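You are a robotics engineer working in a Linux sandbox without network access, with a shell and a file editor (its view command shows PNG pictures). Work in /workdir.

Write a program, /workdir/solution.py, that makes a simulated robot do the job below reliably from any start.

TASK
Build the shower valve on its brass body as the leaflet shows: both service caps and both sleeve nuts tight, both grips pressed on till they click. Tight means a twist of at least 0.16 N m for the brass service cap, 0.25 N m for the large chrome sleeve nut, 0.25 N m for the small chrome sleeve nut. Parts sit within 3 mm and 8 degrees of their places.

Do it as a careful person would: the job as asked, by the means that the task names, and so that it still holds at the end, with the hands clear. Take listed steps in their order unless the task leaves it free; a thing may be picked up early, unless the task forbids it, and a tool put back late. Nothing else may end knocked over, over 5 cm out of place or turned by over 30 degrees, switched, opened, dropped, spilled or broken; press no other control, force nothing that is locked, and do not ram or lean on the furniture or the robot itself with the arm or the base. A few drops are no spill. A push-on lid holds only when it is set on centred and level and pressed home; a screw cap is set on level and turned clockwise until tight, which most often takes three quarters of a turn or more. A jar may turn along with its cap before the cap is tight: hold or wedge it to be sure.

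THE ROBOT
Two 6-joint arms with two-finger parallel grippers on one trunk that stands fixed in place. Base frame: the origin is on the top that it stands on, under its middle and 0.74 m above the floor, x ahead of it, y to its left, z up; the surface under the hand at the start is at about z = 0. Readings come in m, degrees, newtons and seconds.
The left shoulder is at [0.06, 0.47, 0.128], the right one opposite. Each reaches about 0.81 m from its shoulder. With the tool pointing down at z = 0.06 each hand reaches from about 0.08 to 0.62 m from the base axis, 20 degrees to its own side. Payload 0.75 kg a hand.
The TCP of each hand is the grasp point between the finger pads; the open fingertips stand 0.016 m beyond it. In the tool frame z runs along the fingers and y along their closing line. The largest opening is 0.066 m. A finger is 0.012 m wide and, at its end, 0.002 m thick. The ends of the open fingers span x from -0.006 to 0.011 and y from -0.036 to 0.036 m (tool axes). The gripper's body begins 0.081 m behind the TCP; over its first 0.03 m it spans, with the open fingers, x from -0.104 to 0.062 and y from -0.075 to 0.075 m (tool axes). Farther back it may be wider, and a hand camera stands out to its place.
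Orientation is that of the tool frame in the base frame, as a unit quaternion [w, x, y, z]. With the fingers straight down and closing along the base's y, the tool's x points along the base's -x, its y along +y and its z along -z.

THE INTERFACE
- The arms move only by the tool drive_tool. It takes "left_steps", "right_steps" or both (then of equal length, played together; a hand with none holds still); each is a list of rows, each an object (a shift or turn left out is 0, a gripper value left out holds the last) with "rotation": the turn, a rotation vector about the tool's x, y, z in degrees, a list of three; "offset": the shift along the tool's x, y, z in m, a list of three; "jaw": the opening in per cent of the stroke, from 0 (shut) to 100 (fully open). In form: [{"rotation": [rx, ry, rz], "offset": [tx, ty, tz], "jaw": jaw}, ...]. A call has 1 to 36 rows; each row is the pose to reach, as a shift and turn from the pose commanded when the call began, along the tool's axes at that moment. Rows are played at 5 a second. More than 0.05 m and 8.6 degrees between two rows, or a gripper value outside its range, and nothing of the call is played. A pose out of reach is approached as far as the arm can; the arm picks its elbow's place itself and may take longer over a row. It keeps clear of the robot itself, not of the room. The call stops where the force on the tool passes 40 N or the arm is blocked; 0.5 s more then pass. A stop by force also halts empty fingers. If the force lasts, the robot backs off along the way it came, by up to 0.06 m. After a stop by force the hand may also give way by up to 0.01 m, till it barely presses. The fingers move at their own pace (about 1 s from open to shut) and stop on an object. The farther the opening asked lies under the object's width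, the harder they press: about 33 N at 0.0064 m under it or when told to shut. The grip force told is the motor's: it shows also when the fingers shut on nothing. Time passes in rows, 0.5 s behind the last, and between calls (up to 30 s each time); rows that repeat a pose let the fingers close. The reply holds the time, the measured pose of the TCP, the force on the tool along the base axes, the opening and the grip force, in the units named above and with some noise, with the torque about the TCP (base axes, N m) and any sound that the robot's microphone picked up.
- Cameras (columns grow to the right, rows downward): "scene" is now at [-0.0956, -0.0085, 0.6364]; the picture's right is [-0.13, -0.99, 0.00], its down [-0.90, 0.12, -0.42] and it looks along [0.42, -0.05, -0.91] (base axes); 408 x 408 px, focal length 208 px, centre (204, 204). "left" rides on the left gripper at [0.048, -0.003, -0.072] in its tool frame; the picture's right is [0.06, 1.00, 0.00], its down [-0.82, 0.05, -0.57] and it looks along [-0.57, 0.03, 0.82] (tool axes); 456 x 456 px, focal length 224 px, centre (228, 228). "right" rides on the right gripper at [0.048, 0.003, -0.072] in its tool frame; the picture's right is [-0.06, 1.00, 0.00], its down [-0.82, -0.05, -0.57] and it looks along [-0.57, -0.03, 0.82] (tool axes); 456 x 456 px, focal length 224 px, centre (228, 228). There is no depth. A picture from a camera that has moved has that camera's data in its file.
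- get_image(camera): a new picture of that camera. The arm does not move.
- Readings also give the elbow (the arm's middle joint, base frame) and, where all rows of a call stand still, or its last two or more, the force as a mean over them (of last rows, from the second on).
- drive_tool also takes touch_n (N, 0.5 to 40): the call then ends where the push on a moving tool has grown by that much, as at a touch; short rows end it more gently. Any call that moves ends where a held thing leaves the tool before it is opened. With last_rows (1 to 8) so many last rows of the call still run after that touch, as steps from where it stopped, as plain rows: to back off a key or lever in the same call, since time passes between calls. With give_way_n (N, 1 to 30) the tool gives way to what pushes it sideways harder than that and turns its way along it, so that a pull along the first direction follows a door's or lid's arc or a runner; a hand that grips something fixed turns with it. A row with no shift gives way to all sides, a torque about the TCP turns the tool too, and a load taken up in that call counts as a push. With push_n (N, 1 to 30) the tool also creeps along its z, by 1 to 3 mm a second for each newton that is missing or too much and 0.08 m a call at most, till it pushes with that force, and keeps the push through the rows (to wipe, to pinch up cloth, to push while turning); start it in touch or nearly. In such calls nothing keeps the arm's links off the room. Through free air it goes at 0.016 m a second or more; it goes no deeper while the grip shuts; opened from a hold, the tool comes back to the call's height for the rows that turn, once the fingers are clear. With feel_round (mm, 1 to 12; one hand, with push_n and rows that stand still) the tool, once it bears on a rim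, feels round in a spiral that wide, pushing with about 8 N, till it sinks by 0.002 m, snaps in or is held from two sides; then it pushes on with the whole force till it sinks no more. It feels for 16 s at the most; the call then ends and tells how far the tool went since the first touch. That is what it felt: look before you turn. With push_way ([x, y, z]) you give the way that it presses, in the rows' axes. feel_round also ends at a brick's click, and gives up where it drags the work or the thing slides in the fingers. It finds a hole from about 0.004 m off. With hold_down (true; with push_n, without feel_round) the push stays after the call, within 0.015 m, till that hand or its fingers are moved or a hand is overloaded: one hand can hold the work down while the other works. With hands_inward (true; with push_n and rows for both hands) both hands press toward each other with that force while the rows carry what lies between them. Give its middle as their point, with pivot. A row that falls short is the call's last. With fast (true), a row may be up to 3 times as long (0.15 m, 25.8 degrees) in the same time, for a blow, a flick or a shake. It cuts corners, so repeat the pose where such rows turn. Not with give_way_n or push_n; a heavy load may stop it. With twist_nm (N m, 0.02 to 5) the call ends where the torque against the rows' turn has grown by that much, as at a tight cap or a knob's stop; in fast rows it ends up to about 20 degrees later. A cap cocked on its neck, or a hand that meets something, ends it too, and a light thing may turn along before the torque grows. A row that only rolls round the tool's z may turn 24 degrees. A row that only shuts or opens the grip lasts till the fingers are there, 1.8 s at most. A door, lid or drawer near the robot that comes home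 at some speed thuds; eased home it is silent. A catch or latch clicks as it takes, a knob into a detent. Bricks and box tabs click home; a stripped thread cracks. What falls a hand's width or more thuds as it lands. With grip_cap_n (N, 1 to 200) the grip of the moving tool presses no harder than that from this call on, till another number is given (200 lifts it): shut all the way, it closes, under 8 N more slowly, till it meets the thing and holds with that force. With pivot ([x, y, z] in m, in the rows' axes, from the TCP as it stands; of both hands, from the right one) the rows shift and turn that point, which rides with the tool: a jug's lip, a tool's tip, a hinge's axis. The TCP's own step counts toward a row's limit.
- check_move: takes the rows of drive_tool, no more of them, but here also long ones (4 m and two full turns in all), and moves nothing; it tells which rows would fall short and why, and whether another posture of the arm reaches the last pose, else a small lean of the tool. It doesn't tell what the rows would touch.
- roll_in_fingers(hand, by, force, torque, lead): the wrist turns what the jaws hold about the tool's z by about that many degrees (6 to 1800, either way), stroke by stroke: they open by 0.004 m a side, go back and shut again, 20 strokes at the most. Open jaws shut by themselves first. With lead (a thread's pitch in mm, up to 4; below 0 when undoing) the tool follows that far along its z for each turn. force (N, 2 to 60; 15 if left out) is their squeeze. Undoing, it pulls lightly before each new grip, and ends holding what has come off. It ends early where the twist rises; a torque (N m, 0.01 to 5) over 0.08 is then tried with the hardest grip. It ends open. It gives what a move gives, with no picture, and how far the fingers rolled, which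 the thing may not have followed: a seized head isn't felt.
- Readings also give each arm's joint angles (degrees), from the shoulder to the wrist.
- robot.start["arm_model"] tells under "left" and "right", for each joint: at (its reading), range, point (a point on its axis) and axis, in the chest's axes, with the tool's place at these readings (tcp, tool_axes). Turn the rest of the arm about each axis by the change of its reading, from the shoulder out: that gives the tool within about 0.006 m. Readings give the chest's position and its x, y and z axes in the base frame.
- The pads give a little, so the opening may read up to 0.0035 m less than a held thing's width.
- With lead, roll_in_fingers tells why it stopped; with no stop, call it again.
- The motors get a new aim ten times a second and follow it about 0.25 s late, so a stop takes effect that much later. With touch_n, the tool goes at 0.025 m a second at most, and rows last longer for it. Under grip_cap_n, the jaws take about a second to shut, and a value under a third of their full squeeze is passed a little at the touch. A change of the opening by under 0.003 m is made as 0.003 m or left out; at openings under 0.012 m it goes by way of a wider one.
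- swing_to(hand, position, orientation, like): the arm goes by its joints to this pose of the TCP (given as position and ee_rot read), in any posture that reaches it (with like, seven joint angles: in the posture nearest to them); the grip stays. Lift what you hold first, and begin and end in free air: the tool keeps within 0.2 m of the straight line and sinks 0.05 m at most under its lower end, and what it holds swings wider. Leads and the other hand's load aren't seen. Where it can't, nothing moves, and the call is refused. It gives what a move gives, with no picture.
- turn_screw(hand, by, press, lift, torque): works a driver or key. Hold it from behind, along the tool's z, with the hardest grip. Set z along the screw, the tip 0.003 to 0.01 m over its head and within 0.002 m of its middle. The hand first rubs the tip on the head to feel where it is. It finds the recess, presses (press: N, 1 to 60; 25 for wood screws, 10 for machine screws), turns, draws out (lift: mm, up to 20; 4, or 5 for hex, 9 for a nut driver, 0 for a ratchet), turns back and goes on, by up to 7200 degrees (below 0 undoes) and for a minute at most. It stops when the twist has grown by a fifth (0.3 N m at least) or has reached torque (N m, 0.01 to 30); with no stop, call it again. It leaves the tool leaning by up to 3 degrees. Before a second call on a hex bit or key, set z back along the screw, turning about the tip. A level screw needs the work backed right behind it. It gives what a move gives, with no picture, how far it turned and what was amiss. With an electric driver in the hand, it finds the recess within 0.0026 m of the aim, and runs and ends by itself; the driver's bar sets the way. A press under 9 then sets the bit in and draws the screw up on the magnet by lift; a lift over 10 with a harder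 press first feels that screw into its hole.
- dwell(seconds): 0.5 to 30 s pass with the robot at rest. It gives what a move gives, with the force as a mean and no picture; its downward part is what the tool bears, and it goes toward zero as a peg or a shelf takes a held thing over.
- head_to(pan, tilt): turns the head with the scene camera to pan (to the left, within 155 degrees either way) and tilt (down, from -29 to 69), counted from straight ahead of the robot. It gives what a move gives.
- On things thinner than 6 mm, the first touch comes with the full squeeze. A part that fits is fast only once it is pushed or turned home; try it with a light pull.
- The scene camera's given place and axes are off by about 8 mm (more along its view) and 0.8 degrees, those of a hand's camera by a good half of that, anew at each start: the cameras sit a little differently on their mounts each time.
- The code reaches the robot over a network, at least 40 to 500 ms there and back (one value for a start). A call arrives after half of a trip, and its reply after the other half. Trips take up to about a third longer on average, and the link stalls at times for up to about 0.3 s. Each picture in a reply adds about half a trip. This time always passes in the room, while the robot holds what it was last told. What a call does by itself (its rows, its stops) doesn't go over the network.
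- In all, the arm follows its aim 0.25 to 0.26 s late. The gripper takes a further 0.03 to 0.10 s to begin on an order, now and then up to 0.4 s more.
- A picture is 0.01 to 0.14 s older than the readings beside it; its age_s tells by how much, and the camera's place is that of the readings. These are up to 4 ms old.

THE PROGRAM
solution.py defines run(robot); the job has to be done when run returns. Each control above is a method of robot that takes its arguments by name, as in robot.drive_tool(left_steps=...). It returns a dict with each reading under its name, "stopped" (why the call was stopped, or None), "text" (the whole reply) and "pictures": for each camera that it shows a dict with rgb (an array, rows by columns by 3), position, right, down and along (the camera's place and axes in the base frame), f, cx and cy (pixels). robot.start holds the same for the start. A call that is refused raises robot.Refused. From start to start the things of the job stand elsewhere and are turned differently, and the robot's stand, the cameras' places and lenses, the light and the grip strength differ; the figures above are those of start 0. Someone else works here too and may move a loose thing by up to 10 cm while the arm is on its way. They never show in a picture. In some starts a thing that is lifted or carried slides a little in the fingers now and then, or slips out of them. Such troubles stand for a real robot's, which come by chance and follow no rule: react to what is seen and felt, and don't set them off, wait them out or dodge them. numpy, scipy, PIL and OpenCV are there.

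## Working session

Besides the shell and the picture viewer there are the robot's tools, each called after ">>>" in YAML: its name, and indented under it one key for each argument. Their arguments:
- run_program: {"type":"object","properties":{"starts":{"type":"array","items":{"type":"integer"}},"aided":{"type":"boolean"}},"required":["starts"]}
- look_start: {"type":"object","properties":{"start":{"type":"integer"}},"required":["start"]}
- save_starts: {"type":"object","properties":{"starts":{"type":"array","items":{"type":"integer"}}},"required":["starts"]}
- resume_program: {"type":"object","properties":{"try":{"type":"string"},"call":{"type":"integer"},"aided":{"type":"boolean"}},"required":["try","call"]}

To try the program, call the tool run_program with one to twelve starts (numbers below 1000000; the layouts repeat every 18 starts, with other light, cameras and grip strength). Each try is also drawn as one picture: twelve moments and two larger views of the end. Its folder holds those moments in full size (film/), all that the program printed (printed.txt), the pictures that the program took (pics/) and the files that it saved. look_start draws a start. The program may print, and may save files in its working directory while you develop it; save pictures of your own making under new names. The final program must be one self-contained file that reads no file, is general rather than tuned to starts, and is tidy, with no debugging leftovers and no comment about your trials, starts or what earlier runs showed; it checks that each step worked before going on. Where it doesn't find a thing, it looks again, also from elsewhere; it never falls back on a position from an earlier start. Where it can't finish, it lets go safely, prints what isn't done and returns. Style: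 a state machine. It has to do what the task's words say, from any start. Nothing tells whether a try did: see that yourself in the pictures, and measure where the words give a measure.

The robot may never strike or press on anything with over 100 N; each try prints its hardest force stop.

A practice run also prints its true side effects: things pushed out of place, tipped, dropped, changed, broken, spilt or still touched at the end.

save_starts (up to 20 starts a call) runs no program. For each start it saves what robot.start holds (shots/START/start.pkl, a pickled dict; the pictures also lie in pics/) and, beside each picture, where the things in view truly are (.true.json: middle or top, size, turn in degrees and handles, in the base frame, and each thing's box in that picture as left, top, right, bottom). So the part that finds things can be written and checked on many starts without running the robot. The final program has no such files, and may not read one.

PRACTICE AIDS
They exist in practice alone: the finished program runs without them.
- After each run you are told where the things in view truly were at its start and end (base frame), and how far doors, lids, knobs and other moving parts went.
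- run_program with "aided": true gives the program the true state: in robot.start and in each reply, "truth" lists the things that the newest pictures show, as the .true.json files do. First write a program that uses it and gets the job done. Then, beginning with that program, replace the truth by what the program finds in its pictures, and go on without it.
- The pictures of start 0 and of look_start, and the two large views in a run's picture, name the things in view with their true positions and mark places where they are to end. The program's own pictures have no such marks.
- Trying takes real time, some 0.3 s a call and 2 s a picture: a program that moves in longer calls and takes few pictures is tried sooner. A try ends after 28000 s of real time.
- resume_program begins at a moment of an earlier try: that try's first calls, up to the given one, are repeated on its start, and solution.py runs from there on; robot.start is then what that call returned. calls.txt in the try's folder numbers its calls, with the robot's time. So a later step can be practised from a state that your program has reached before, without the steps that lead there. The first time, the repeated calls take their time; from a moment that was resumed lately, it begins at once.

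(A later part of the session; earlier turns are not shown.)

```bash
cd /workdir; cat src/d_arm.py src/e_scene.py
```

```text
# --------------------------------------------------------------------------
# An arm. Its readings differ from its true pose by joint offsets, sag and the
# fit of its base, which are learned from pictures of the board. Its joints
# trail their commands by their friction, which is learned from every move.
# Poses are true ones unless they are called commands.
# --------------------------------------------------------------------------

OFFSETS, MOUNT, SAG, BASE_SHIFT, BASE_TILT = slice(0, 6), slice(6, 12), slice(12, 16), slice(16, 19), slice(19, 21)
ERROR_SIGMA = np.r_[np.array([1.5, 1.5, 1.5, 3, 3, 2]) * DEG, [6 * MM] * 3, [0.5 * DEG] * 3,
                    np.array([0.1, 0.3, 1.0, 1.0]) * DEG, np.array([6, 6, 2]) * MM, [0.8 * DEG] * 2]
STIFFNESS = np.array([300, 300, 300, 80, 80, 10.0])
FRICTION = np.array([0.12, 0.1, 0.3, 0.2, 0.2, 0.2]) * DEG
FRICTION_PER_LOAD = np.array([0.085, 0.03, 0, 0]) * DEG
DROOP_PER_LOAD = np.array([0.09, 0, 0, 0]) * DEG
LEAD_GAIN = 4
TRIM_GAIN = np.array([0.75, 0.75, 0.6])
ROW_SHIFT = 35 * MM
ROW_TURN = 7.5 * DEG
MAX_ROWS = 36


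class Arm:
    def __init__(self, robot, side):
        self.robot, self.side = robot, side
        start = robot.start
        self.sign = 1 if side == "left" else -1
        self.shoulder = np.array(start["chest position"]) + start["arm_model"][side]["point"][1]
        self.errors = np.zeros(len(ERROR_SIGMA))
        self.lead, self.trim = np.zeros(6), np.zeros(6)
        self.jaw = FULL_OPENING
        self.heard = ""
        self.take(start)
        self.planned = self.joints
        self.command = forward(self.joints, self.shoulder)
        picture = Picture(start["pictures"][side])
        self.tint = picture.tint
        self.nominal_mount = inverse(self.command) @ picture.camera

    # ---- readings and the model of their errors

    def take(self, reply):
        self.reply = reply
        w, x, y, z = reply[self.side + "_ee_rot"]
        read = pose(reply[self.side + "_position"], Rotation.from_quat([x, y, z, w]).as_matrix())
        self.joints = solve_joints(read, self.shoulder)
        self.opening = reply[self.side + "_opening"]
        self.heard += "".join(line for line in reply["text"].split("\n") if line.startswith("heard"))

    def base(self, errors):
        return pose(self.shoulder + errors[BASE_SHIFT], turn(np.r_[errors[BASE_TILT], 0]))

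    @staticmethod
    def offsets(joints, errors):
        return errors[OFFSETS] + np.r_[0, errors[SAG] * gravity_load(joints), 0]

    def tool_at(self, joints, errors):
        return self.base(errors) @ forward(joints + self.offsets(joints, errors), 0)

    def mount_at(self, errors):
        return nudged(self.nominal_mount, errors[MOUNT])

    @property
    def tool(self):
        return self.tool_at(self.joints, self.errors)

    @property
    def mount(self):
        return self.mount_at(self.errors)

    def joints_for(self, tool):
        joints = solve_joints(inverse(self.base(self.errors)) @ tool, 0)
        return joints - self.offsets(joints - self.errors[OFFSETS], self.errors)

    def stretch(self, tool):
        """The distance from the shoulder to the wrist."""
        return norm(tool[:3, 3] - WRIST_TO_TCP * tool[:3, 2] - self.shoulder - self.errors[BASE_SHIFT])

    def reaches(self, tool):
        if self.stretch(tool) > WRIST_REACH:
            return False
        joints = self.joints_for(tool)
        return bool(((joints > JOINT_LOW) & (joints < JOINT_HIGH)).all())

    def look(self):
        picture = Picture(self.robot.get_image(camera=self.side)["pictures"][self.side], self.tint)
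        self.tint = picture.tint
        self.joints = solve_joints(picture.camera @ inverse(self.nominal_mount), self.shoulder)
        picture.joints, picture.opening = self.joints, self.opening
        self.place_camera(picture)
        return picture

    def place_camera(self, picture):
        picture.mount = self.mount
        picture.camera = self.tool_at(picture.joints, self.errors) @ picture.mount
        picture.fingers = finger_mask(picture, 2)

    # ---- poses in the arm's own terms

    def heading(self, point):
        return np.arctan2(point[1] - self.shoulder[1], point[0] - self.shoulder[0])

    def radius(self, point):
        return norm((point - self.shoulder)[:2])

    def point(self, heading, radius, height):
        return np.r_[self.shoulder[:2] + radius * np.array([np.cos(heading), np.sin(heading)]), height]

    def facing(self, point, roll=0.0, lean=0.0, sway=0.0):
        """Fingers down at a point: rolled at the wrist, their tips leaning outward and swaying to the left."""
        return pose(point, rot_z(self.heading(point)) @ turn([sway, -lean, 0]) @ rot_y(np.pi) @ rot_z(roll))

    def terms(self, tool):
        """Heading, radius, height, roll, lean and sway of a pose."""
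        point = tool[:3, 3]
        local = rot_z(self.heading(point)).T @ tool[:3, :3]
        tilt = turn_between(-UP, local[:, 2])
        rolled = rot_y(np.pi).T @ tilt.T @ local
        sway, lean, _ = turn_vector(tilt) * [1, -1, 0]
        return np.array([self.heading(point), self.radius(point), point[2],
                         np.arctan2(rolled[1, 0], rolled[0, 0]), lean, sway])

    def nearest(self, terms):
        """The pose with these terms, or else the nearest in reach that leans and sways otherwise."""
        point = self.point(*terms[:3])
        roll, lean, sway = terms[3:]
        for share in np.arange(0, 1.01, 0.04):
            for aim in (60 * DEG, 0.0):
                tool = self.facing(point, np.clip(roll, -ROLL_LIMIT, ROLL_LIMIT) if share else roll,
                                   lean + share * (aim - lean), sway * (1 - share))
                if self.reaches(tool):
                    return tool
        raise Trouble(f"the {self.side} hand cannot reach {point.round(3)}")

    def path(self, *waypoints):
        """The poses after the first waypoint, through the others, swinging round the shoulder."""
        poses = []
        for start, end in zip(waypoints, waypoints[1:]):
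            first, last = self.terms(start), self.terms(end)
            step = last - first
            length = norm([step[0] * max(first[1], last[1]), step[1], step[2]])
            angle = norm([step[0] - step[3], step[4], step[5]]) + 0.3 * norm(step[4:])
            count = int(np.ceil(max(length / ROW_SHIFT, angle / ROW_TURN) - 1e-3))
            poses += [self.nearest(first + step * k / count) for k in range(1, count)] + [end] * (count > 0)
        return poses

    # ---- motion

    def play(self, commands, **options):
        """Plays commands. Gives why the robot stopped them, or None."""
        poses, previous = [], self.command
        for command in commands:
            change = difference(command, previous)
            only_rolls = np.allclose(command[:3, 2:], previous[:3, 2:], atol=1e-6)
            count = int(np.ceil(max(norm(change[:3]) / 0.048, norm(change[3:]) / ((23 if only_rolls else 8.3) * DEG), 1e-6)))
            poses += [nudged(previous, change * k / count) for k in range(1, count + 1)]
            previous = command
        for first in range(0, len(poses), MAX_ROWS):
            chunk = poses[first:first + MAX_ROWS]
            steps = [inverse(self.command) @ command for command in chunk]
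            rows = [{"offset": step[:3, 3].tolist(), "rotation": (turn_vector(step[:3, :3]) / DEG).tolist(),
                     "jaw": 100 * self.jaw / FULL_OPENING} for step in steps]
            self.take(self.robot.drive_tool(**{self.side + "_steps": rows}, **options))
            self.command = chunk[-1]
            if self.reply["stopped"]:
                self.command = forward(self.joints, self.shoulder)
                return self.reply["stopped"]
        return None

    def give(self, joints):
        """How far each joint gives, and how far the tool gives, for each newton that it presses down."""
        here = self.tool_at(joints, self.errors)
        lever = slopes(lambda change: here[2, 3:] - self.tool_at(joints + change, self.errors)[2, 3:], 6)[1][0]
        return lever / STIFFNESS, lever @ (lever / STIFFNESS)

    def follow(self, poses, force=0.0, **options):
        """Follows poses, leading each joint by its droop and friction and pressing down with a force."""
        commands = []
        for tool, push in zip(poses, np.broadcast_to(force, len(poses))):
            joints = self.joints_for(tool)
            load = gravity_load(joints)
            friction = FRICTION + np.r_[0, FRICTION_PER_LOAD * np.abs(load), 0]
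            self.lead = np.clip(self.lead + LEAD_GAIN * (joints - self.planned), -friction, friction)
            self.planned = joints
            aim = joints + self.lead - np.r_[0, DROOP_PER_LOAD * load, 0] + (push * self.give(joints)[0] if push else 0)
            commands.append(nudged(forward(aim, self.shoulder), self.trim))
        return self.play(commands, **options)

    def go(self, poses):
        """A move through free air, which has to arrive."""
        stopped = self.follow(poses + poses[-1:])
        if stopped:
            raise Trouble(f"the {self.side} hand was stopped: {stopped}")
        if norm(difference(self.tool, poses[-1])[:3]) > 25 * MM:
            self.command = forward(self.joints, self.shoulder)
            raise Trouble(f"the {self.side} hand did not arrive")

    def correct(self, target, point):
        """Trims the commands by most of what a point that rides with the tool misses its place by."""
        tool = self.tool
        shift = TRIM_GAIN * (apply(target, point) - apply(tool, point))
        rotation = 0.4 * difference(target, tool)[3:]
        self.trim += np.r_[shift - np.cross(rotation, tool[:3, :3] @ point), rotation]

    def creep(self, start, end, point=(0, 0, 0), legs=3):
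        """Goes slowly and straight from the pose last aimed at to another, correcting after each leg."""
        poses = line(start, end, min(2.5 * MM, norm(difference(end, start)[:3]) / (2 * legs) + 1e-6))
        for leg in np.array_split(np.arange(len(poses)), min(legs, len(poses))):
            self.correct(start, point)
            self.go([poses[i] for i in leg])
            start = poses[leg[-1]]

    def resync_roll(self):
        """With the wrist free, takes out what the command's roll is reckoned wrongly by after a stop."""
        ahead = solve_joints(self.command, self.shoulder)[5] - self.joints[5]
        self.command = self.command @ pose(rotation=rot_z(np.clip(ahead, -0.3 * DEG, 0.3 * DEG) - ahead))

    def set_jaw(self, opening):
        self.jaw = float(np.clip(opening, 0, FULL_OPENING))
        return self.play([self.command] * 2)


SIGHT_SIGMA = np.array([0.4 * MM] * 3 + [0.1 * DEG] * 3)


class Calibration:
    """The body's pose and both arms' errors, fitted to sightings of the board and of the fingers."""

    def __init__(self, arms, body):
        self.arms = arms
        self.prior = np.r_[body[:2, 3], np.arctan2(body[1, 0], body[0, 0]), 0 * ERROR_SIGMA, 0 * ERROR_SIGMA]
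        self.sigma = np.r_[0.02, 0.02, 4 * DEG, ERROR_SIGMA, ERROR_SIGMA]
        self.scaled = np.zeros(len(self.sigma))
        self.sightings, self.linear = [], []

    @property
    def body(self):
        return self.body_at(self.prior + self.scaled * self.sigma)

    @staticmethod
    def body_at(values):
        return pose([values[0], values[1], 0], rot_z(values[2]))

    def unknowns(self, arm):
        """Where the body's place and this arm's errors are among all the unknowns."""
        return np.r_[0:3, 3 + self.arms.index(arm) * len(ERROR_SIGMA) + np.arange(len(ERROR_SIGMA))]

    def add_board(self, arm, joints, camera, information):
        """A camera pose that was measured in the body's frame."""
        def predicted(values):
            return inverse(self.body_at(values)) @ arm.tool_at(joints, values[3:]) @ arm.mount_at(values[3:])
        self.add(arm, predicted, camera, information, SIGHT_SIGMA)

    def add_fingers(self, arm, mount, information):
        """A camera pose that was measured in the tool's frame."""
        self.add(arm, lambda values: arm.mount_at(values[3:]), mount, information, 0.6 * SIGHT_SIGMA)

    def add(self, arm, predicted, measured, information, slop):
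        total = information - information @ np.linalg.solve(information + np.diag(1 / slop ** 2), information)
        values, vectors = np.linalg.eigh((total + total.T) / 2)
        weight = np.sqrt(np.maximum(values, 0))[:, None] * vectors.T
        self.sightings.append((self.unknowns(arm), lambda unknowns: weight @ difference(predicted(unknowns), measured)))
        self.linear.append(self.linearised(*self.sightings[-1]))
        self.solve()

    def linearised(self, index, misses):
        here = self.scaled[index]
        value, part = slopes(lambda step: misses(self.prior[index] + (here + step) * self.sigma[index]), len(index), 1e-4)
        jacobian = np.zeros((6, len(self.sigma)))
        jacobian[:, index] = part
        return value - part @ here, jacobian

    def solve(self):
        values, jacobians = map(np.array, zip(*self.linear))
        weights = np.ones(len(values))
        for _ in range(8):
            rows = (jacobians * weights[:, None, None]).reshape(-1, len(self.sigma))
            self.scaled = -np.linalg.solve(rows.T @ rows + np.eye(len(self.sigma)), rows.T @ (values * weights[:, None]).ravel())
            weights = (1 + ((values + jacobians @ self.scaled) ** 2).sum(1) / 16) ** -0.5
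        for arm in self.arms:
            arm.errors = (self.scaled * self.sigma)[self.unknowns(arm)[3:]]

    def refine(self):
        """Fits again from the present estimate, to take out what linearising has left."""
        self.linear = [self.linearised(*sighting) for sighting in self.sightings]
        self.solve()


# --------------------------------------------------------------------------
# What stands on the table, and ways for a hand that keep clear of it.
# --------------------------------------------------------------------------

FINGER_SECTIONS = np.array([[-81, -35, 28, 8, 42], [-50, -27, 22, 5, 33], [-9, -10, 14, 0, 13.5], [16, -1, 10, 0, 2.5]]) * MM
TIP_CORNERS = np.array([[-1, 0, 16], [10, 0, 16]]) * MM
HAND_BOXES = np.array([[[-35, -75, -130], [35, 75, -81]], [[30, -25, -110], [65, 25, -62]],
                       [[-104, -40, -140], [-30, 40, -81]], [[-45, -45, -220], [45, 45, -130]]]) * MM
BODY_BOXES = np.array([[[-45, -115, 0], [140, 115, 12]], [[-16, -87, 0], [16, 87, 45]], [[-11, -107, 0], [11, 107, 39]],
                       [[-24, -21, 0], [108, 21, 47]], [[0, -11, 0], [125, 11, 41]], [[42, -47, 0], [66, 47, 18]]]) * MM
POLE_TIERS = ((52 * MM, 48 * MM), (38 * MM, 95 * MM), (24 * MM, 1.0))
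POLE_LEAN = 0.15
ARM_BASE_TIERS = ((108 * MM, 12 * MM), (68 * MM, 170 * MM))
TALLEST_LOOSE = 66 * MM
HAND_MARGIN = 6 * MM
TIGHT_GAP, EASY_GAP = 1.5 * MM, 10 * MM
STEEP = np.cos(56 * DEG)


def box_distance(points, box):
    return np.maximum(box[0] - points, points - box[1]).max(-1)


def post_distance(points, centre, tiers):
    radius = np.linalg.norm(points[..., :2] - centre[..., :2], axis=-1)
    return np.min([np.maximum(radius - width, points[..., 2] - top) for width, top in tiers], 0)


def box_lattice(box, step):
    """Points on the surface of a box."""
    axes = [np.linspace(low, high, int((high - low) / spacing) + 2) for low, high, spacing in zip(*box, step)]
    points = np.stack(np.meshgrid(*axes), -1).reshape(-1, 3)
    return points[box_distance(points, box) > -1e-9]


HAND_POINTS = np.vstack([box_lattice(box, (25 * MM, 25 * MM, 50 * MM)) for box in HAND_BOXES])


def finger_points(opening):
    points = []
    for z in np.array([16, 10, 3, -5, -15, -27, -40, -55, -70]) * MM:
        back, front, inner, outer = (np.interp(z, FINGER_SECTIONS[:, 0], column) for column in FINGER_SECTIONS.T[1:])
        points += [[x, side * (y + opening / 2), z]
                   for x in (back, (back + front) / 2, front) for y in (inner, outer) for side in (-1, 1)]
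    return np.array(points)


class Scene:
    def __init__(self, arms):
        self.arms = arms
        self.body = self.leaflet = self.holder = None
        self.loose, self.candidates = [], []
        self.least_gap = TIGHT_GAP
        self.unfitted = Counter(KINDS[name] for name, _ in LEAFLET_STEPS)
        self.stacks = {name: [] for name in PORTS}

    def port(self, name):
        return self.body @ pose(PORTS[name].place)

    def floor(self, place):
        """The height of the mat or the board at a place."""
        return BOARD_TOP * (box_distance(apply(inverse(self.body), place * [1, 1, 0]) + MM * UP, BODY_BOXES[0]) < 0)

    def on_mat(self, part):
        return abs(part.pose[2, 3]) < 2 * MM and part.pose[2, 2] > np.cos(3 * DEG)

    def ports_under(self, part):
        return [name for name in PORTS if norm((self.port(name)[:3, 3] - part.middle)[:2]) < 12 * MM]

    def distance(self, points, ignore=()):
        """How far points are at least from the things on the table, but for the parts and ports to ignore."""
        local = apply(inverse(self.body), points)
        gaps = [box_distance(local, box) for box in BODY_BOXES]
        parts = list(self.loose)
        for name, port in PORTS.items():
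            if name not in ignore:
                gaps.append(post_distance(local, port.place, [(port.outer, port.edge_height + MM)]))
                parts += self.stacks[name]
        low, high = points.reshape(-1, 3).min(0), points.reshape(-1, 3).max(0)
        for part in parts:
            if part not in ignore and box_distance(part.middle, np.array([low, high])) < 60 * MM:
                gaps.append(part.kind.distance(apply(inverse(part.pose), points)))
        if self.holder is not None:
            gaps.append(box_distance(apply(inverse(self.holder), points), HOLDER_BOX))
        x, y, z = np.moveaxis(apply(inverse(self.leaflet), points), -1, 0)
        gaps.append(np.max([(z - LEAFLET_SLOPE * x) / np.hypot(1, LEAFLET_SLOPE), x - LEAFLET_DEPTH,
                            np.abs(y) - LEAFLET_HALF_WIDTH, z - LEAFLET_HEIGHT], 0) - HAND_MARGIN)
        gaps.append(post_distance(points, points[..., 2:] * [-POLE_LEAN, 0], POLE_TIERS) - HAND_MARGIN)
        gaps += [post_distance(points, arm.shoulder, ARM_BASE_TIERS) - HAND_MARGIN for arm in self.arms]
        return np.min(gaps, 0)

    def in_sight(self, picture, part):
        """Whether a part stands in a free place near enough to the camera, with nothing in between."""
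        eye, top = picture.camera[:3, 3], part.outline()[8:].mean(0)
        way = np.vstack([part.pose[:3, 3] + 4 * MM * UP, np.linspace(top, eye, 60)])
        return (norm(eye - top) < SIGHT_RANGE
                and self.distance(way, [other for other in self.loose if part.overlaps(other)]).min() > -2 * MM)

    def take_in(self, pictures):
        """Brings the loose things up to date: weighs old and new candidates in all the pictures."""
        for picture in pictures:
            holder = locate_holder(picture, self.body)
            self.holder = self.holder if holder is None else holder
        for picture in pictures:
            for kind in +self.unfitted:
                for place in key_spots(picture, kind):
                    self.propose(picture, Part(kind, pose(place)))
        for picture in pictures:
            for part in self.candidates:
                seen = examine(picture, part) if self.in_sight(picture, part) else None
                if seen:
                    part.absorb(seen)
        ranked = sorted((part for part in self.candidates if part.belief > UNLIKE), key=lambda part: -part.belief)
        self.candidates = [part for i, part in enumerate(ranked) if not any(map(part.repeats, ranked[:i]))]
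        self.loose, wanted = [], self.unfitted.copy()
        for part in self.candidates:
            if wanted[part.kind] > 0 and not any(part.overlaps(other) for other in self.loose):
                self.loose.append(part)
                wanted[part.kind] -= 1

    def add(self, part):
        """Takes in a part that the robot has put down."""
        part.score, part.weight = SURE, 20.0
        self.candidates.append(part)
        self.loose.append(part)

    def remove(self, part):
        self.candidates = [other for other in self.candidates if not other.overlaps(part)]
        self.loose = [other for other in self.loose if other is not part]

    def propose(self, picture, part):
        def known():
            return any(map(part.repeats, self.candidates))

        if not known() and self.in_sight(picture, part) and (resemblance(picture, part) or 0) > UNLIKE:
            part = examine(picture, part)
            if part.score > LIKELY and not known():
                self.candidates.append(Part(part.kind, part.pose))

    def clearance(self, tools, opening, load=None, ignore=(), floor=-EASY_GAP):
        """For each pose of a hand, how far it and its load are from everything."""
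        tools, gaps = np.array(tools), []
        near = finger_points(opening) if load is None else np.vstack([finger_points(opening), load.outline()])
        for local, margin, level in ((near, 0, floor), (HAND_POINTS, HAND_MARGIN, max(floor, 0))):
            points = local @ tools[:, :3, :3].transpose(0, 2, 1) + tools[:, None, :3, 3]
            gaps.append(np.minimum(self.distance(points, ignore), points[..., 2] - level).min(1) - margin)
        return np.min(gaps, 0)

    def route(self, arm, end, opening, load=None):
        """Poses that rise, cross the table as low as is safe and come down onto end."""
        start, best = arm.tool, (0.0, None)
        ends = [arm.terms(start), arm.terms(end)]
        for height in max(start[2, 3], end[2, 3]) + np.arange(0, 0.2, 0.02):
            above = [np.r_[terms[:2], height, terms[3:]] for terms in ends]
            for radius in (1.0, 0.44, 0.34):
                drawn_in = [np.r_[terms[0], min(terms[1], radius), terms[2:]] for terms in above]
                corners = [arm.nearest(terms) for terms in (above[0], *drawn_in, above[1])]
                across = corners[:1] + arm.path(*corners)
                gap = self.clearance(across, opening, load, floor=TALLEST_LOOSE).min()
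                if gap > best[0]:
                    best = gap, arm.path(start, *corners, end)
                if gap > 1.5 * EASY_GAP:
                    return eased([start] + best[1])
        if best[1] is None:
            raise Trouble(f"no clear way for the {arm.side} hand")
        return eased([start] + best[1])

    def stance_costs(self, arm, tools, opening, top, ignore):
        """For each pose of a hand, how awkward it is to come down into it with the fingertips from above top."""
        costs = np.full(len(tools), np.inf)
        usable = [i for i, tool in enumerate(tools) if tool[2, 2] < -STEEP and arm.reaches(tool) and arm.reaches(above(tool, top))]
        if usable:
            low = np.array(tools)[usable]
            high = np.array([above(tool, top) for tool in low])
            gaps = np.min([self.clearance(level, opening, ignore=ignore) for level in (low, (low + high) / 2, high)], 0)
            _, radius, _, roll, _, sway = np.array([arm.terms(tool) for tool in low]).T
            stretch = ramp(np.array([arm.stretch(tool) for tool in (low + high) / 2]), 0.5, WRIST_REACH)
            costs[usable] = np.where(gaps < self.least_gap, np.inf, 25 * ramp(gaps, EASY_GAP, TIGHT_GAP) + 25 * stretch ** 3
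                                     + 10 * radius + np.abs(roll) + 10 * np.abs(sway) + 20 * np.abs(low[:, 2, 1]))
        return costs


def above(tool, height):
    """The pose straight over or under this one in which the fingertips are at a height."""
    return raised(tool, height - apply(tool, TIP_CORNERS)[:, 2].min())


def all_round(frame):
    """A frame turned about its z in even steps."""
    return [frame @ pose(rotation=rot_z(yaw)) for yaw in np.arange(0, 360, 10) * DEG]
```

```bash
cd /workdir; cat src/f_plan.py src/g_cell.py src/h_skills.py
```

```text
# --------------------------------------------------------------------------
# How each kind of part is held and fitted, and where the hand stands for it.
# --------------------------------------------------------------------------

class Handling:
    """Heights are in mm: of the fingertips above the part's foot, or of its foot above the table.

    hold: the part's width where it is held, the fingertips' height and the top of that tier
    heights: where it can first touch, is past every rim, may be let go, rests when set on, and is home
    push: for a push fit, the opening and the height at which the fingertips press, and the force in N
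    torque: for a thread, the twist in N m that counts as tight
    """

    def __init__(self, hold, heights, push=(0, 0, 6), torque=None, clicks=False):
        self.width, self.tip, self.shoulder = np.array(hold) * MM
        self.touch, self.entered, self.safe, self.rest, self.seat = np.array(heights) * MM
        self.push_opening, self.push_height, self.push_force = push[0] * MM, push[1] * MM, push[2]
        self.torque, self.clicks = torque, clicks


HANDLING = {
    "strainer": Handling((15.6, 21, 30), (61.4, 55, 57, 42, 42), push=(10, 30, 6)),
    "check valve": Handling((15.6, 19.5, 28), (72, 65, 67, 54, 54), push=(6, 28, 6)),
    "service cap": Handling((31, 14, 34), (61.4, 59.3, 64, 57, 52), torque=0.16),
    "thermostat cartridge": Handling((25, 34.5, 47), (71, 69.2, 60, 43, 43), push=(14, 47, 32)),
    "flow cartridge": Handling((19.4, 30.5, 39), (67.6, 65.8, 57, 43, 43), push=(12, 39, 32)),
    "large nut": Handling((51, 6, 22), (88, 66.5, 69, 63, 58), torque=0.25),
    "small nut": Handling((42.5, 6, 22), (80, 63, 65.5, 59, 54), torque=0.25),
    "stop ring": Handling((39.7, 2.5, 9), (90, 86, 87, 80, 80), push=(30, 9, 16)),
    "temperature grip": Handling((45, 10, 28), (109, 100, 101, 90, 90), push=(8, 28, 32), clicks=True),
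    "flow grip": Handling((37, 10, 28), (101, 92, 93, 82.5, 82.5), push=(8, 28, 32), clicks=True),
}
LEAFLET_STEPS = (
    ("strainer", "hot"), ("strainer", "cold"), ("check valve", "hot"), ("check valve", "cold"),
    ("service cap", "hot"), ("service cap", "cold"), ("thermostat cartridge", "thermostat"),
    ("flow cartridge", "flow"), ("large nut", "thermostat"), ("small nut", "flow"), ("stop ring", "thermostat"),
    ("temperature grip", "thermostat"), ("flow grip", "flow"),
)
PAD_X = 3 * MM
WIDTH_PLAY = 3.5 * MM
FINGER_GAP = 8 * MM
HOVER_GAP = 12 * MM
RING_WALL = (16.3 * MM, 8 * MM)
TILT_COST, RELAY_COST = 0.6 / DEG, 20


class Grip:
    """A way to hold a part: the tool's pose in the part's frame, and the width between the fingers.

    With a direct grip the part can be fitted. Put is the part as this grip can best put it down, if at all.
    """

    def __init__(self, kind, tool, width, cost=0.0, gap=FINGER_GAP, direct=False):
        self.kind, self.tool, self.width, self.cost, self.direct = kind, tool, width, cost, direct
        self.widest = width if direct else max(width, 2 * kind.radius)
        self.opening = min(width + 2 * gap, FULL_OPENING)
        self.put = None
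        for tilt in (np.pi, 100 * DEG, kind.tilts[LYING], 0.0):
            part = Part(kind, kind.resting(tilt, tool[:3, 2]))
            hand = part.pose @ tool
            if hand[2, 2] < -STEEP and apply(hand, HAND_POINTS)[:, 2].min() > HAND_MARGIN + 2 * TIGHT_GAP:
                self.put = part

    def holds(self, arm):
        return arm.jaw == 0 and self.width - WIDTH_PLAY < arm.opening < self.widest + WIDTH_PLAY


def across(kind, tilt, higher=0.0):
    """The tool's pose in a part's frame for a grip across it, tilted about the closing line, camera toward the foot."""
    handling, rotation = HANDLING[kind.name], rot_y(np.pi - tilt)
    depth = min(handling.shoulder - handling.tip, 12 * MM) / 2
    if abs(np.sin(tilt)) > 0.6:
        depth = min(depth, (handling.width / 2 - 3.5 * MM - 6 * MM * abs(np.cos(tilt))) / abs(np.sin(tilt)))
    position = -rotation @ [PAD_X, 0, FINGERTIP - depth]
    corners = TIP_CORNERS @ rotation[2]
    position[2] = (handling.tip + higher - corners.min() if np.cos(tilt) > -0.01
                   else handling.shoulder - 3 * MM - corners.max())
    return pose(position, rotation)


@cache
def grips(kind, way):
    """All grips for a part that rests in a given way."""
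    handling = HANDLING[kind.name]
    width, wide_gap = handling.width, kind.radius - handling.width / 2 + FINGER_GAP
    found = []
    if way == UPRIGHT:
        spare = max(handling.shoulder - handling.tip - 8 * MM, 0)
        for tilt in np.array([0, 8, -8, 16, -16, 24, -24, 32, 40]) * DEG:
            cost = TILT_COST * abs(tilt)
            found += [Grip(kind, across(kind, tilt), width, cost, direct=True),
                      Grip(kind, across(kind, tilt, spare), width, cost + 25, 5 * MM, direct=True)]
            if kind.name == "stop ring":
                found += [Grip(kind, pose([0, side * RING_WALL[0], 0]) @ across(kind, tilt), RING_WALL[1], cost + 15, 5 * MM)
                          for side in (-1, 1)]
    else:
        tilts = (40, 45, 50, 65, 78, 90, 105, 120, 135) if way == LYING else (130, 135, 140, 150, 165, 180)
        for sign, gap, cost in ((1, wide_gap, 0), (-1, wide_gap, 15), (1, wide_gap - 3.5 * MM, 25), (-1, wide_gap - 3.5 * MM, 40)):
            found += [Grip(kind, across(kind, sign * tilt * DEG), width, cost, gap) for tilt in tilts]
    if way == LYING and kind.height < 40 * MM:
        endwise = turn([np.pi / 2, 0, 0]) @ rot_y(np.pi / 2)
        found.append(Grip(kind, pose(kind.height / 2 * UP - endwise @ [PAD_X, 0, FINGERTIP - 3 * MM], endwise), kind.height, 50))
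    return [grip for grip in found if grip.put is not None and grip.put.way <= way]


def stack_top(scene, port):
    return max([PORTS[port].edge_height + MM] + [part.top for part in scene.stacks[port]])


def best_stance(scene, arm, tools, opening, top, ignore):
    costs = scene.stance_costs(arm, tools, opening, top, ignore)
    return costs.min(), tools[costs.argmin()] if np.isfinite(costs.min()) else None


def pick_stance(scene, arm, part, grip):
    """The cost and the pose of the hand that takes a loose part."""
    level = part.pose @ pose(rotation=rot_z(np.arctan2(part.pose[2, 1], part.pose[2, 0])))
    tools = [frame @ grip.tool for frame in all_round(level)]
    return best_stance(scene, arm, tools, grip.opening, part.top + HOVER_GAP, [part, *scene.ports_under(part)])


def port_stance(scene, arm, port, grip, held=None):
    """The cost and the pose of the hand that holds a part where it comes to rest on a port."""
    handling = HANDLING[grip.kind.name]
    tool = grip.tool if held is None else inverse(held.pose)
    tools = [frame @ tool for frame in all_round(raised(scene.port(port), handling.rest))]
    top = max(stack_top(scene, port) + handling.tip, handling.rest + grip.kind.height) + HOVER_GAP
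    return best_stance(scene, arm, tools, grip.opening, top, [port])


def cheapest(arms, choices, *stances):
    """The cost, arm and grip that do best at all these stances. Choices are pairs of a first cost and a grip."""
    best = (np.inf, None, None)
    for first_cost, grip in sorted(choices, key=lambda choice: choice[0]):
        for arm in arms:
            cost = first_cost
            for stance in stances:
                cost += stance(arm, grip) if cost < best[0] else 0
            if cost < best[0]:
                best = cost, arm, grip
    return best


def plan_fetch(scene, part, port, failures):
    """The cost, arm and grip with which a part is best taken, and whether it has to be put down on the way."""
    def at_part(arm, grip):
        return pick_stance(scene, arm, part, grip)[0]

    def at_port(arm, grip):
        return 2 * port_stance(scene, arm, port, grip)[0]

    choices = [(grip.cost + 70 * grip.put.way + 8 * failures[grip], grip) for grip in grips(part.kind, part.way)]
    cost, arm, grip = cheapest(scene.arms, choices, at_part)
    if part.way != UPRIGHT or not scene.on_mat(part):
        return cost + 100, arm, grip, True
    choices = [(first_cost, other) for first_cost, other in choices if other.direct]
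    cost += RELAY_COST + cheapest(scene.arms, choices, at_port)[0]
    direct = cheapest(scene.arms, choices, at_part, at_port)
    return (*direct, False) if direct[0] <= cost else (cost, arm, grip, True)


def plan_relay(scene, arm, held, grip, port):
    """The pose in which a hand best puts its part down for the next grip, or None."""
    kind, way = held.kind, grip.put.way
    taker = arm if way != UPRIGHT else min(scene.arms, key=lambda other: other.radius(scene.port(port)[:3, 3]))
    following = Grip(kind, across(kind, (0, 40 * DEG, 140 * DEG)[way]), HANDLING[kind.name].width)
    top = grip.put.top + HOVER_GAP
    spots = grid(np.arange(0.09, 0.56, 0.025), np.arange(-0.5, 0.51, 0.025)).reshape(-1, 3)
    room = scene.distance(spots + 8 * MM * UP) - kind.radius
    reach = np.array([[hand.radius(spot) for hand in (arm, taker)] for spot in spots])
    ranks = 4 * np.abs(reach - 0.37).max(1) + ramp(room, 60 * MM, 10 * MM) + 10 * (room < 15 * MM)
    best = (np.inf, None)
    for count, spot in enumerate(spots[ranks.argsort()[:120]]):
        tools = [frame @ grip.put.pose @ inverse(held.pose) for frame in all_round(pose(spot))]
        takes = [frame @ kind.resting(kind.tilts[way], following.tool[:3, 2]) @ following.tool for frame in all_round(pose(spot))]
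        later = scene.stance_costs(taker, takes, following.opening, top, [])
        costs = scene.stance_costs(arm, tools, grip.opening, top, []) + (later if way == LYING else later.min())
        if costs.min() < best[0]:
            best = costs.min(), tools[costs.argmin()]
        if best[0] < count:
            break
    return best[1]


def view_pose(arm, target, distance, roll=0.0, lean=0.0, sway=0.0, slant=0.2):
    """A pose from which the hand's camera sees a point clear of the fingers, or None."""
    sight = arm.nominal_mount[:3, 3] + distance * unit(np.array([-slant, 0, 1]))
    for extra in np.arange(0, 60, 2) * DEG:
        tool = arm.facing(target, roll, lean + extra, sway)
        tool[:3, 3] -= tool[:3, :3] @ sight
        if arm.reaches(tool) and arm.reaches(raised(tool, 20 * MM)):
            return tool
    return None


# --------------------------------------------------------------------------
# The robot at its table: travelling, looking and keeping the scene up to date.
# --------------------------------------------------------------------------

# Distance from the board in m; roll, lean and sway in degrees, mirrored for the right arm.
BOARD_VIEWS = ((0.30, 0, 10, 0), (0.23, -60, 0, 8), (0.36, -100, 0, 30), (0.25, -20, -8, -12),
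               (0.36, 90, 0, -30), (0.23, 115, 10, 8), (0.36, 0, 42, 0))
# Heading toward the other arm in degrees, radius from the shoulder in m, lean in degrees.
TABLE_VIEWS = ((85, 0.36, -5), (58, 0.5, 10), (42, 0.34, -5), (25, 0.46, 5), (0, 0.38, 0), (5, 0.17, -18), (65, 0.17, -18))
HEAD_VIEWS = ((0, 62), (-15, 55), (15, 55), (0, 45))
VIEW_DISTANCE = 0.3


class Cell:
    def __init__(self, robot):
        self.robot = robot
        self.arms = [Arm(robot, "left"), Arm(robot, "right")]
        self.scene = Scene(self.arms)
        self.calibration = None
        self.active = None

    @staticmethod
    def parking(arm):
        return arm.facing(arm.point(-arm.sign * 5 * DEG, 0.25, 0.22))

    def park(self):
        arm = self.active
        if arm is not None:
            arm.go(self.scene.route(arm, self.parking(arm), arm.jaw))
        self.active = None

    def travel(self, arm, end, load=None, jaw=FULL_OPENING):
        """Takes a hand to a pose, after the other has made room. An empty hand takes the given opening."""
        if self.active is not arm:
            self.park()
        self.active = arm
        if load is None:
            arm.jaw = jaw
        arm.trim[:] = 0
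        arm.go(self.scene.route(arm, end, arm.opening if load else max(jaw, arm.opening), load))

    def visit(self, arm, tool):
        """Takes an empty hand to a pose for a look, if that is clear."""
        if tool is None or self.scene.clearance([tool], FULL_OPENING, floor=TALLEST_LOOSE)[0] < 2 * EASY_GAP:
            return False
        self.travel(arm, tool)
        return True

    def find_body(self):
        """Clears the view of the head's camera and finds the board and the leaflet roughly."""
        for arm in self.arms:
            arm.go(arm.path(arm.tool, self.parking(arm)))
        for pan, tilt in HEAD_VIEWS:
            self.robot.head_to(pan=pan, tilt=tilt)
            picture = Picture(self.robot.get_image(camera="scene")["pictures"]["scene"])
            body = locate_board(picture)
            leaflet = None if body is None else locate_leaflet([picture], body @ pose([0.28, 0, 0]), (0.12, 0.25, 12 * DEG))
            if leaflet is not None:
                self.scene.body, self.scene.leaflet = body, leaflet
                self.calibration = Calibration(self.arms, body)
                return
        raise Trouble("the valve body and the leaflet were not found")

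    def sight_board(self, arm, picture, body, sigma, reaches):
        """Measures the camera's pose on the board's edges and adds it to the calibration."""
        open_ports = [name for name, stack in self.scene.stacks.items() if not stack]
        camera, information, count = track_body(picture, inverse(body) @ picture.camera, sigma, reaches, open_ports)
        if count >= 40:
            self.calibration.add_board(arm, picture.joints, camera, information)
            self.scene.body = self.calibration.body
            picture.camera = self.scene.body @ camera
        return count >= 40

    def calibrate(self, arm):
        """Looks at the board from several sides. Gives the pictures."""
        pictures, sighted = [], 0
        for distance, roll, lean, sway in BOARD_VIEWS:
            middle = apply(self.scene.body, [0.03, 0, BOARD_TOP])
            if self.visit(arm, view_pose(arm, middle, distance, *np.array([arm.sign * roll, lean, arm.sign * sway]) * DEG)):
                picture = arm.look()
                pictures.append(picture)
                body = locate_board(picture, self.scene.body) if sighted < 2 else self.scene.body
                if body is not None:
                    sighted += self.sight_board(arm, picture, body, [0.02] * 3 + [4 * DEG] * 3, (25, 15, 8, 4, 3, 2))
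                fingers = measure_fingers(pictures, arm.nominal_mount) if len(pictures) == 3 else None
                if fingers:
                    self.calibration.add_fingers(arm, *fingers)
        if sighted < 4:
            raise Trouble(f"the {arm.side} camera did not find the board")
        self.calibration.refine()
        return pictures

    def sweep(self, arm, swing=0.0):
        """Looks over an arm's side of the table, picture by picture."""
        for heading, radius, lean in TABLE_VIEWS:
            target = arm.point(-arm.sign * (heading * DEG + swing), radius, 0)
            if self.visit(arm, view_pose(arm, target, VIEW_DISTANCE, lean=lean * DEG)):
                yield self.look(arm)

    def look_round(self, place, round_number):
        """Looks at a place, if one is given, from several sides, and then over the whole table."""
        arms = sorted(self.arms, key=lambda arm: arm is not self.active)
        if place is not None:
            arm = min(arms, key=lambda arm: arm.radius(place) + 0.1 * (arm is not self.active))
            for roll in np.array([0, 80, -80, 155]) * DEG:
                if self.visit(arm, view_pose(arm, place, 0.26, roll)):
                    yield self.look(arm)
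        for arm in arms:
            yield from self.sweep(arm, (0, 12, -12)[round_number % 3] * DEG)

    def look(self, arm):
        """A picture of a hand's camera, whose pose is corrected on the board where that shows."""
        picture = arm.look()
        self.sight_board(arm, picture, self.scene.body, [2 * MM] * 3 + [0.4 * DEG] * 3, (5, 3, 2))
        return picture


# --------------------------------------------------------------------------
# Work in touch: setting a part on, pressing it home and screwing it tight.
# --------------------------------------------------------------------------

STEP_FORCE, LIGHT_FORCE, HARDEST_READING = 4.0, 3.0, 36.0
SEARCH_PITCH, SEARCH_TURNS = 1.1 * MM, 4
THREAD_PITCH, FREE_TURNING = 1.5 * MM, 930 * DEG
SCREW_FORCE = 4.0
TWIST_STIFFNESS = 0.13 / DEG


def carrying(tool, held, place):
    """The pose nearest to tool in which the hand holds a part at a place."""
    rotation = turn_between((tool @ held.pose)[:3, 2], place[:3, 2]) @ tool[:3, :3]
    return pose(place[:3, 3] - rotation @ held.pose[:3, 3], rotation)


class Descent:
    """A hand that goes down a vertical line with a limited force. Heights are those of a point that rides with it."""

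    def __init__(self, arm, tool, point):
        self.arm, self.tool, self.point = arm, tool, np.asarray(point)
        self.aim = apply(tool, self.point)
        self.give = arm.give(arm.joints)[1]
        self.step = float(np.clip(STEP_FORCE * self.give, 2 * MM, 4 * MM))
        self.force = 0.0

    @property
    def place(self):
        return apply(self.arm.tool, self.point)

    @property
    def height(self):
        return self.place[2]

    def move(self, aims):
        """Takes the point through these aims. Gives why the robot stopped it, or None."""
        poses = [pose(aim - self.tool[:3, :3] @ self.point, self.tool[:3, :3]) for aim in aims]
        stopped = self.arm.follow(poses + poses[-1:], self.force)
        self.aim = aims[-1]
        if stopped:
            self.force, self.aim = 0.0, self.place
        return stopped

    def sink(self, floor, limit, enough=lambda: False):
        """Goes down to a height or until the limit of the force does no more. Tells whether it got there."""
        stalls = 0
        while self.height > floor and not enough():
            before = self.height
            drop = max(self.aim[2] - max(before - self.step, floor - 2 * MM), 0)
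            if self.move([self.aim - drop / 2 * UP, self.aim - drop * UP]):
                return False
            if before - self.height > 0.3 * self.step:
                stalls = 0
                self.force = max(self.force - max(self.aim[2] - self.height, 0) / self.give, 0)
                continue
            room = HARDEST_READING - norm(self.arm.reply[self.arm.side + "_force"])
            rise = min(limit - self.force, max(limit / 4, LIGHT_FORCE), room)
            self.force += max(rise, 0)
            stalls += rise < 1 and before - self.height < 0.4 * MM
            if stalls >= (1 if limit < 10 else 2):
                return False
        return True

    def feel_round(self):
        """Slides in a spiral on the rim that the part stands on. Tells whether it sank in."""
        rim, centre = self.height, self.aim
        for turns in np.array_split(np.arange(1, 12 * SEARCH_TURNS + 1) / 12, 4 * SEARCH_TURNS):
            if self.move([centre + rot_z(2 * np.pi * t) @ [SEARCH_PITCH * (t + 0.4), 0, 0] for t in turns]):
                return False
            if self.height < rim - 1.2 * MM:
                self.aim = np.r_[self.place[:2], self.aim[2]]
                return True
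        self.move([centre])
        return False

    def enter(self, entered):
        """Goes down past every rim, feeling round where it catches. Tells whether it is past them."""
        for _ in range(4):
            if self.sink(entered, LIGHT_FORCE):
                return True
            if not self.feel_round():
                return False
        return False

    def ease(self):
        if self.force:
            self.force = 0.0
            self.move([self.aim])


class Screwing:
    """A hand that turns a cap or a nut clockwise, stroke by stroke."""

    def __init__(self, arm, place, handling):
        self.arm, self.place, self.handling = arm, place, handling
        self.turned = 0.0
        self.aim = -ROLL_LIMIT

    @property
    def roll(self):
        return self.arm.terms(self.arm.tool)[3]

    @property
    def twist(self):
        reply = self.arm.reply
        return reply.get(self.arm.side + "_mean torque", reply[self.arm.side + "_torque"])[2]

    def roll_to(self, end, step, force, **options):
        rolls = np.linspace(self.aim, end, int(abs(end - self.aim) / step) + 2)[1:]
        stopped = self.arm.follow([self.arm.facing(self.place, roll) for roll in [*rolls, end]], force, **options)
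        self.aim = end
        if stopped:
            self.arm.command = self.arm.command @ pose(rotation=rot_z(self.twist / TWIST_STIFFNESS))
            self.aim = self.roll
        return stopped

    def stroke(self):
        """Turns until the wrist is at its end or the thread resists. Tells whether it resists."""
        start = self.roll
        quick = np.clip(start + FREE_TURNING - self.turned, start, ROLL_LIMIT - 15 * DEG)
        stopped = (self.roll_to(quick, 14 * DEG, SCREW_FORCE, twist_nm=0.14)
                   or self.roll_to(ROLL_LIMIT - 15 * DEG, 5 * DEG, SCREW_FORCE, twist_nm=0.12))
        self.turned += self.roll - start
        return bool(stopped)

    def load(self):
        """Twists harder, step by step, until it is amply tight or the fingers slip. Gives the highest twist."""
        highest, start = 0.0, self.roll
        while highest < 1.6 * self.handling.torque + 0.05 and self.aim < min(start + 14 * DEG, ROLL_LIMIT):
            self.roll_to(self.aim + 1.2 * DEG, DEG, SCREW_FORCE)
            highest = max(highest, self.twist)
        self.turned += self.roll - start
        self.roll_to(self.roll + 0.3 * DEG, 5 * DEG, 0)
        return highest

    def tighten(self):
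        """Gives the twist that was reached, with the fingers open again."""
        arm, twist, home = self.arm, 0.0, self.place
        for _ in range(7):
            arm.set_jaw(0)
            if abs(arm.opening - self.handling.width) > WIDTH_PLAY:
                raise Trouble("the fingers did not close on it")
            twist = self.load() if self.stroke() else 0.0
            arm.set_jaw(self.handling.opening)
            arm.resync_roll()
            if twist > self.handling.torque + 0.05:
                break
            self.place = home - THREAD_PITCH * min(self.turned / (2 * np.pi), 3) * UP
            self.roll_to(-ROLL_LIMIT, 22 * DEG, 0)
            arm.correct(arm.facing(self.place, self.aim), np.zeros(3))
            arm.go([arm.facing(self.place, self.aim)])
        return twist
```

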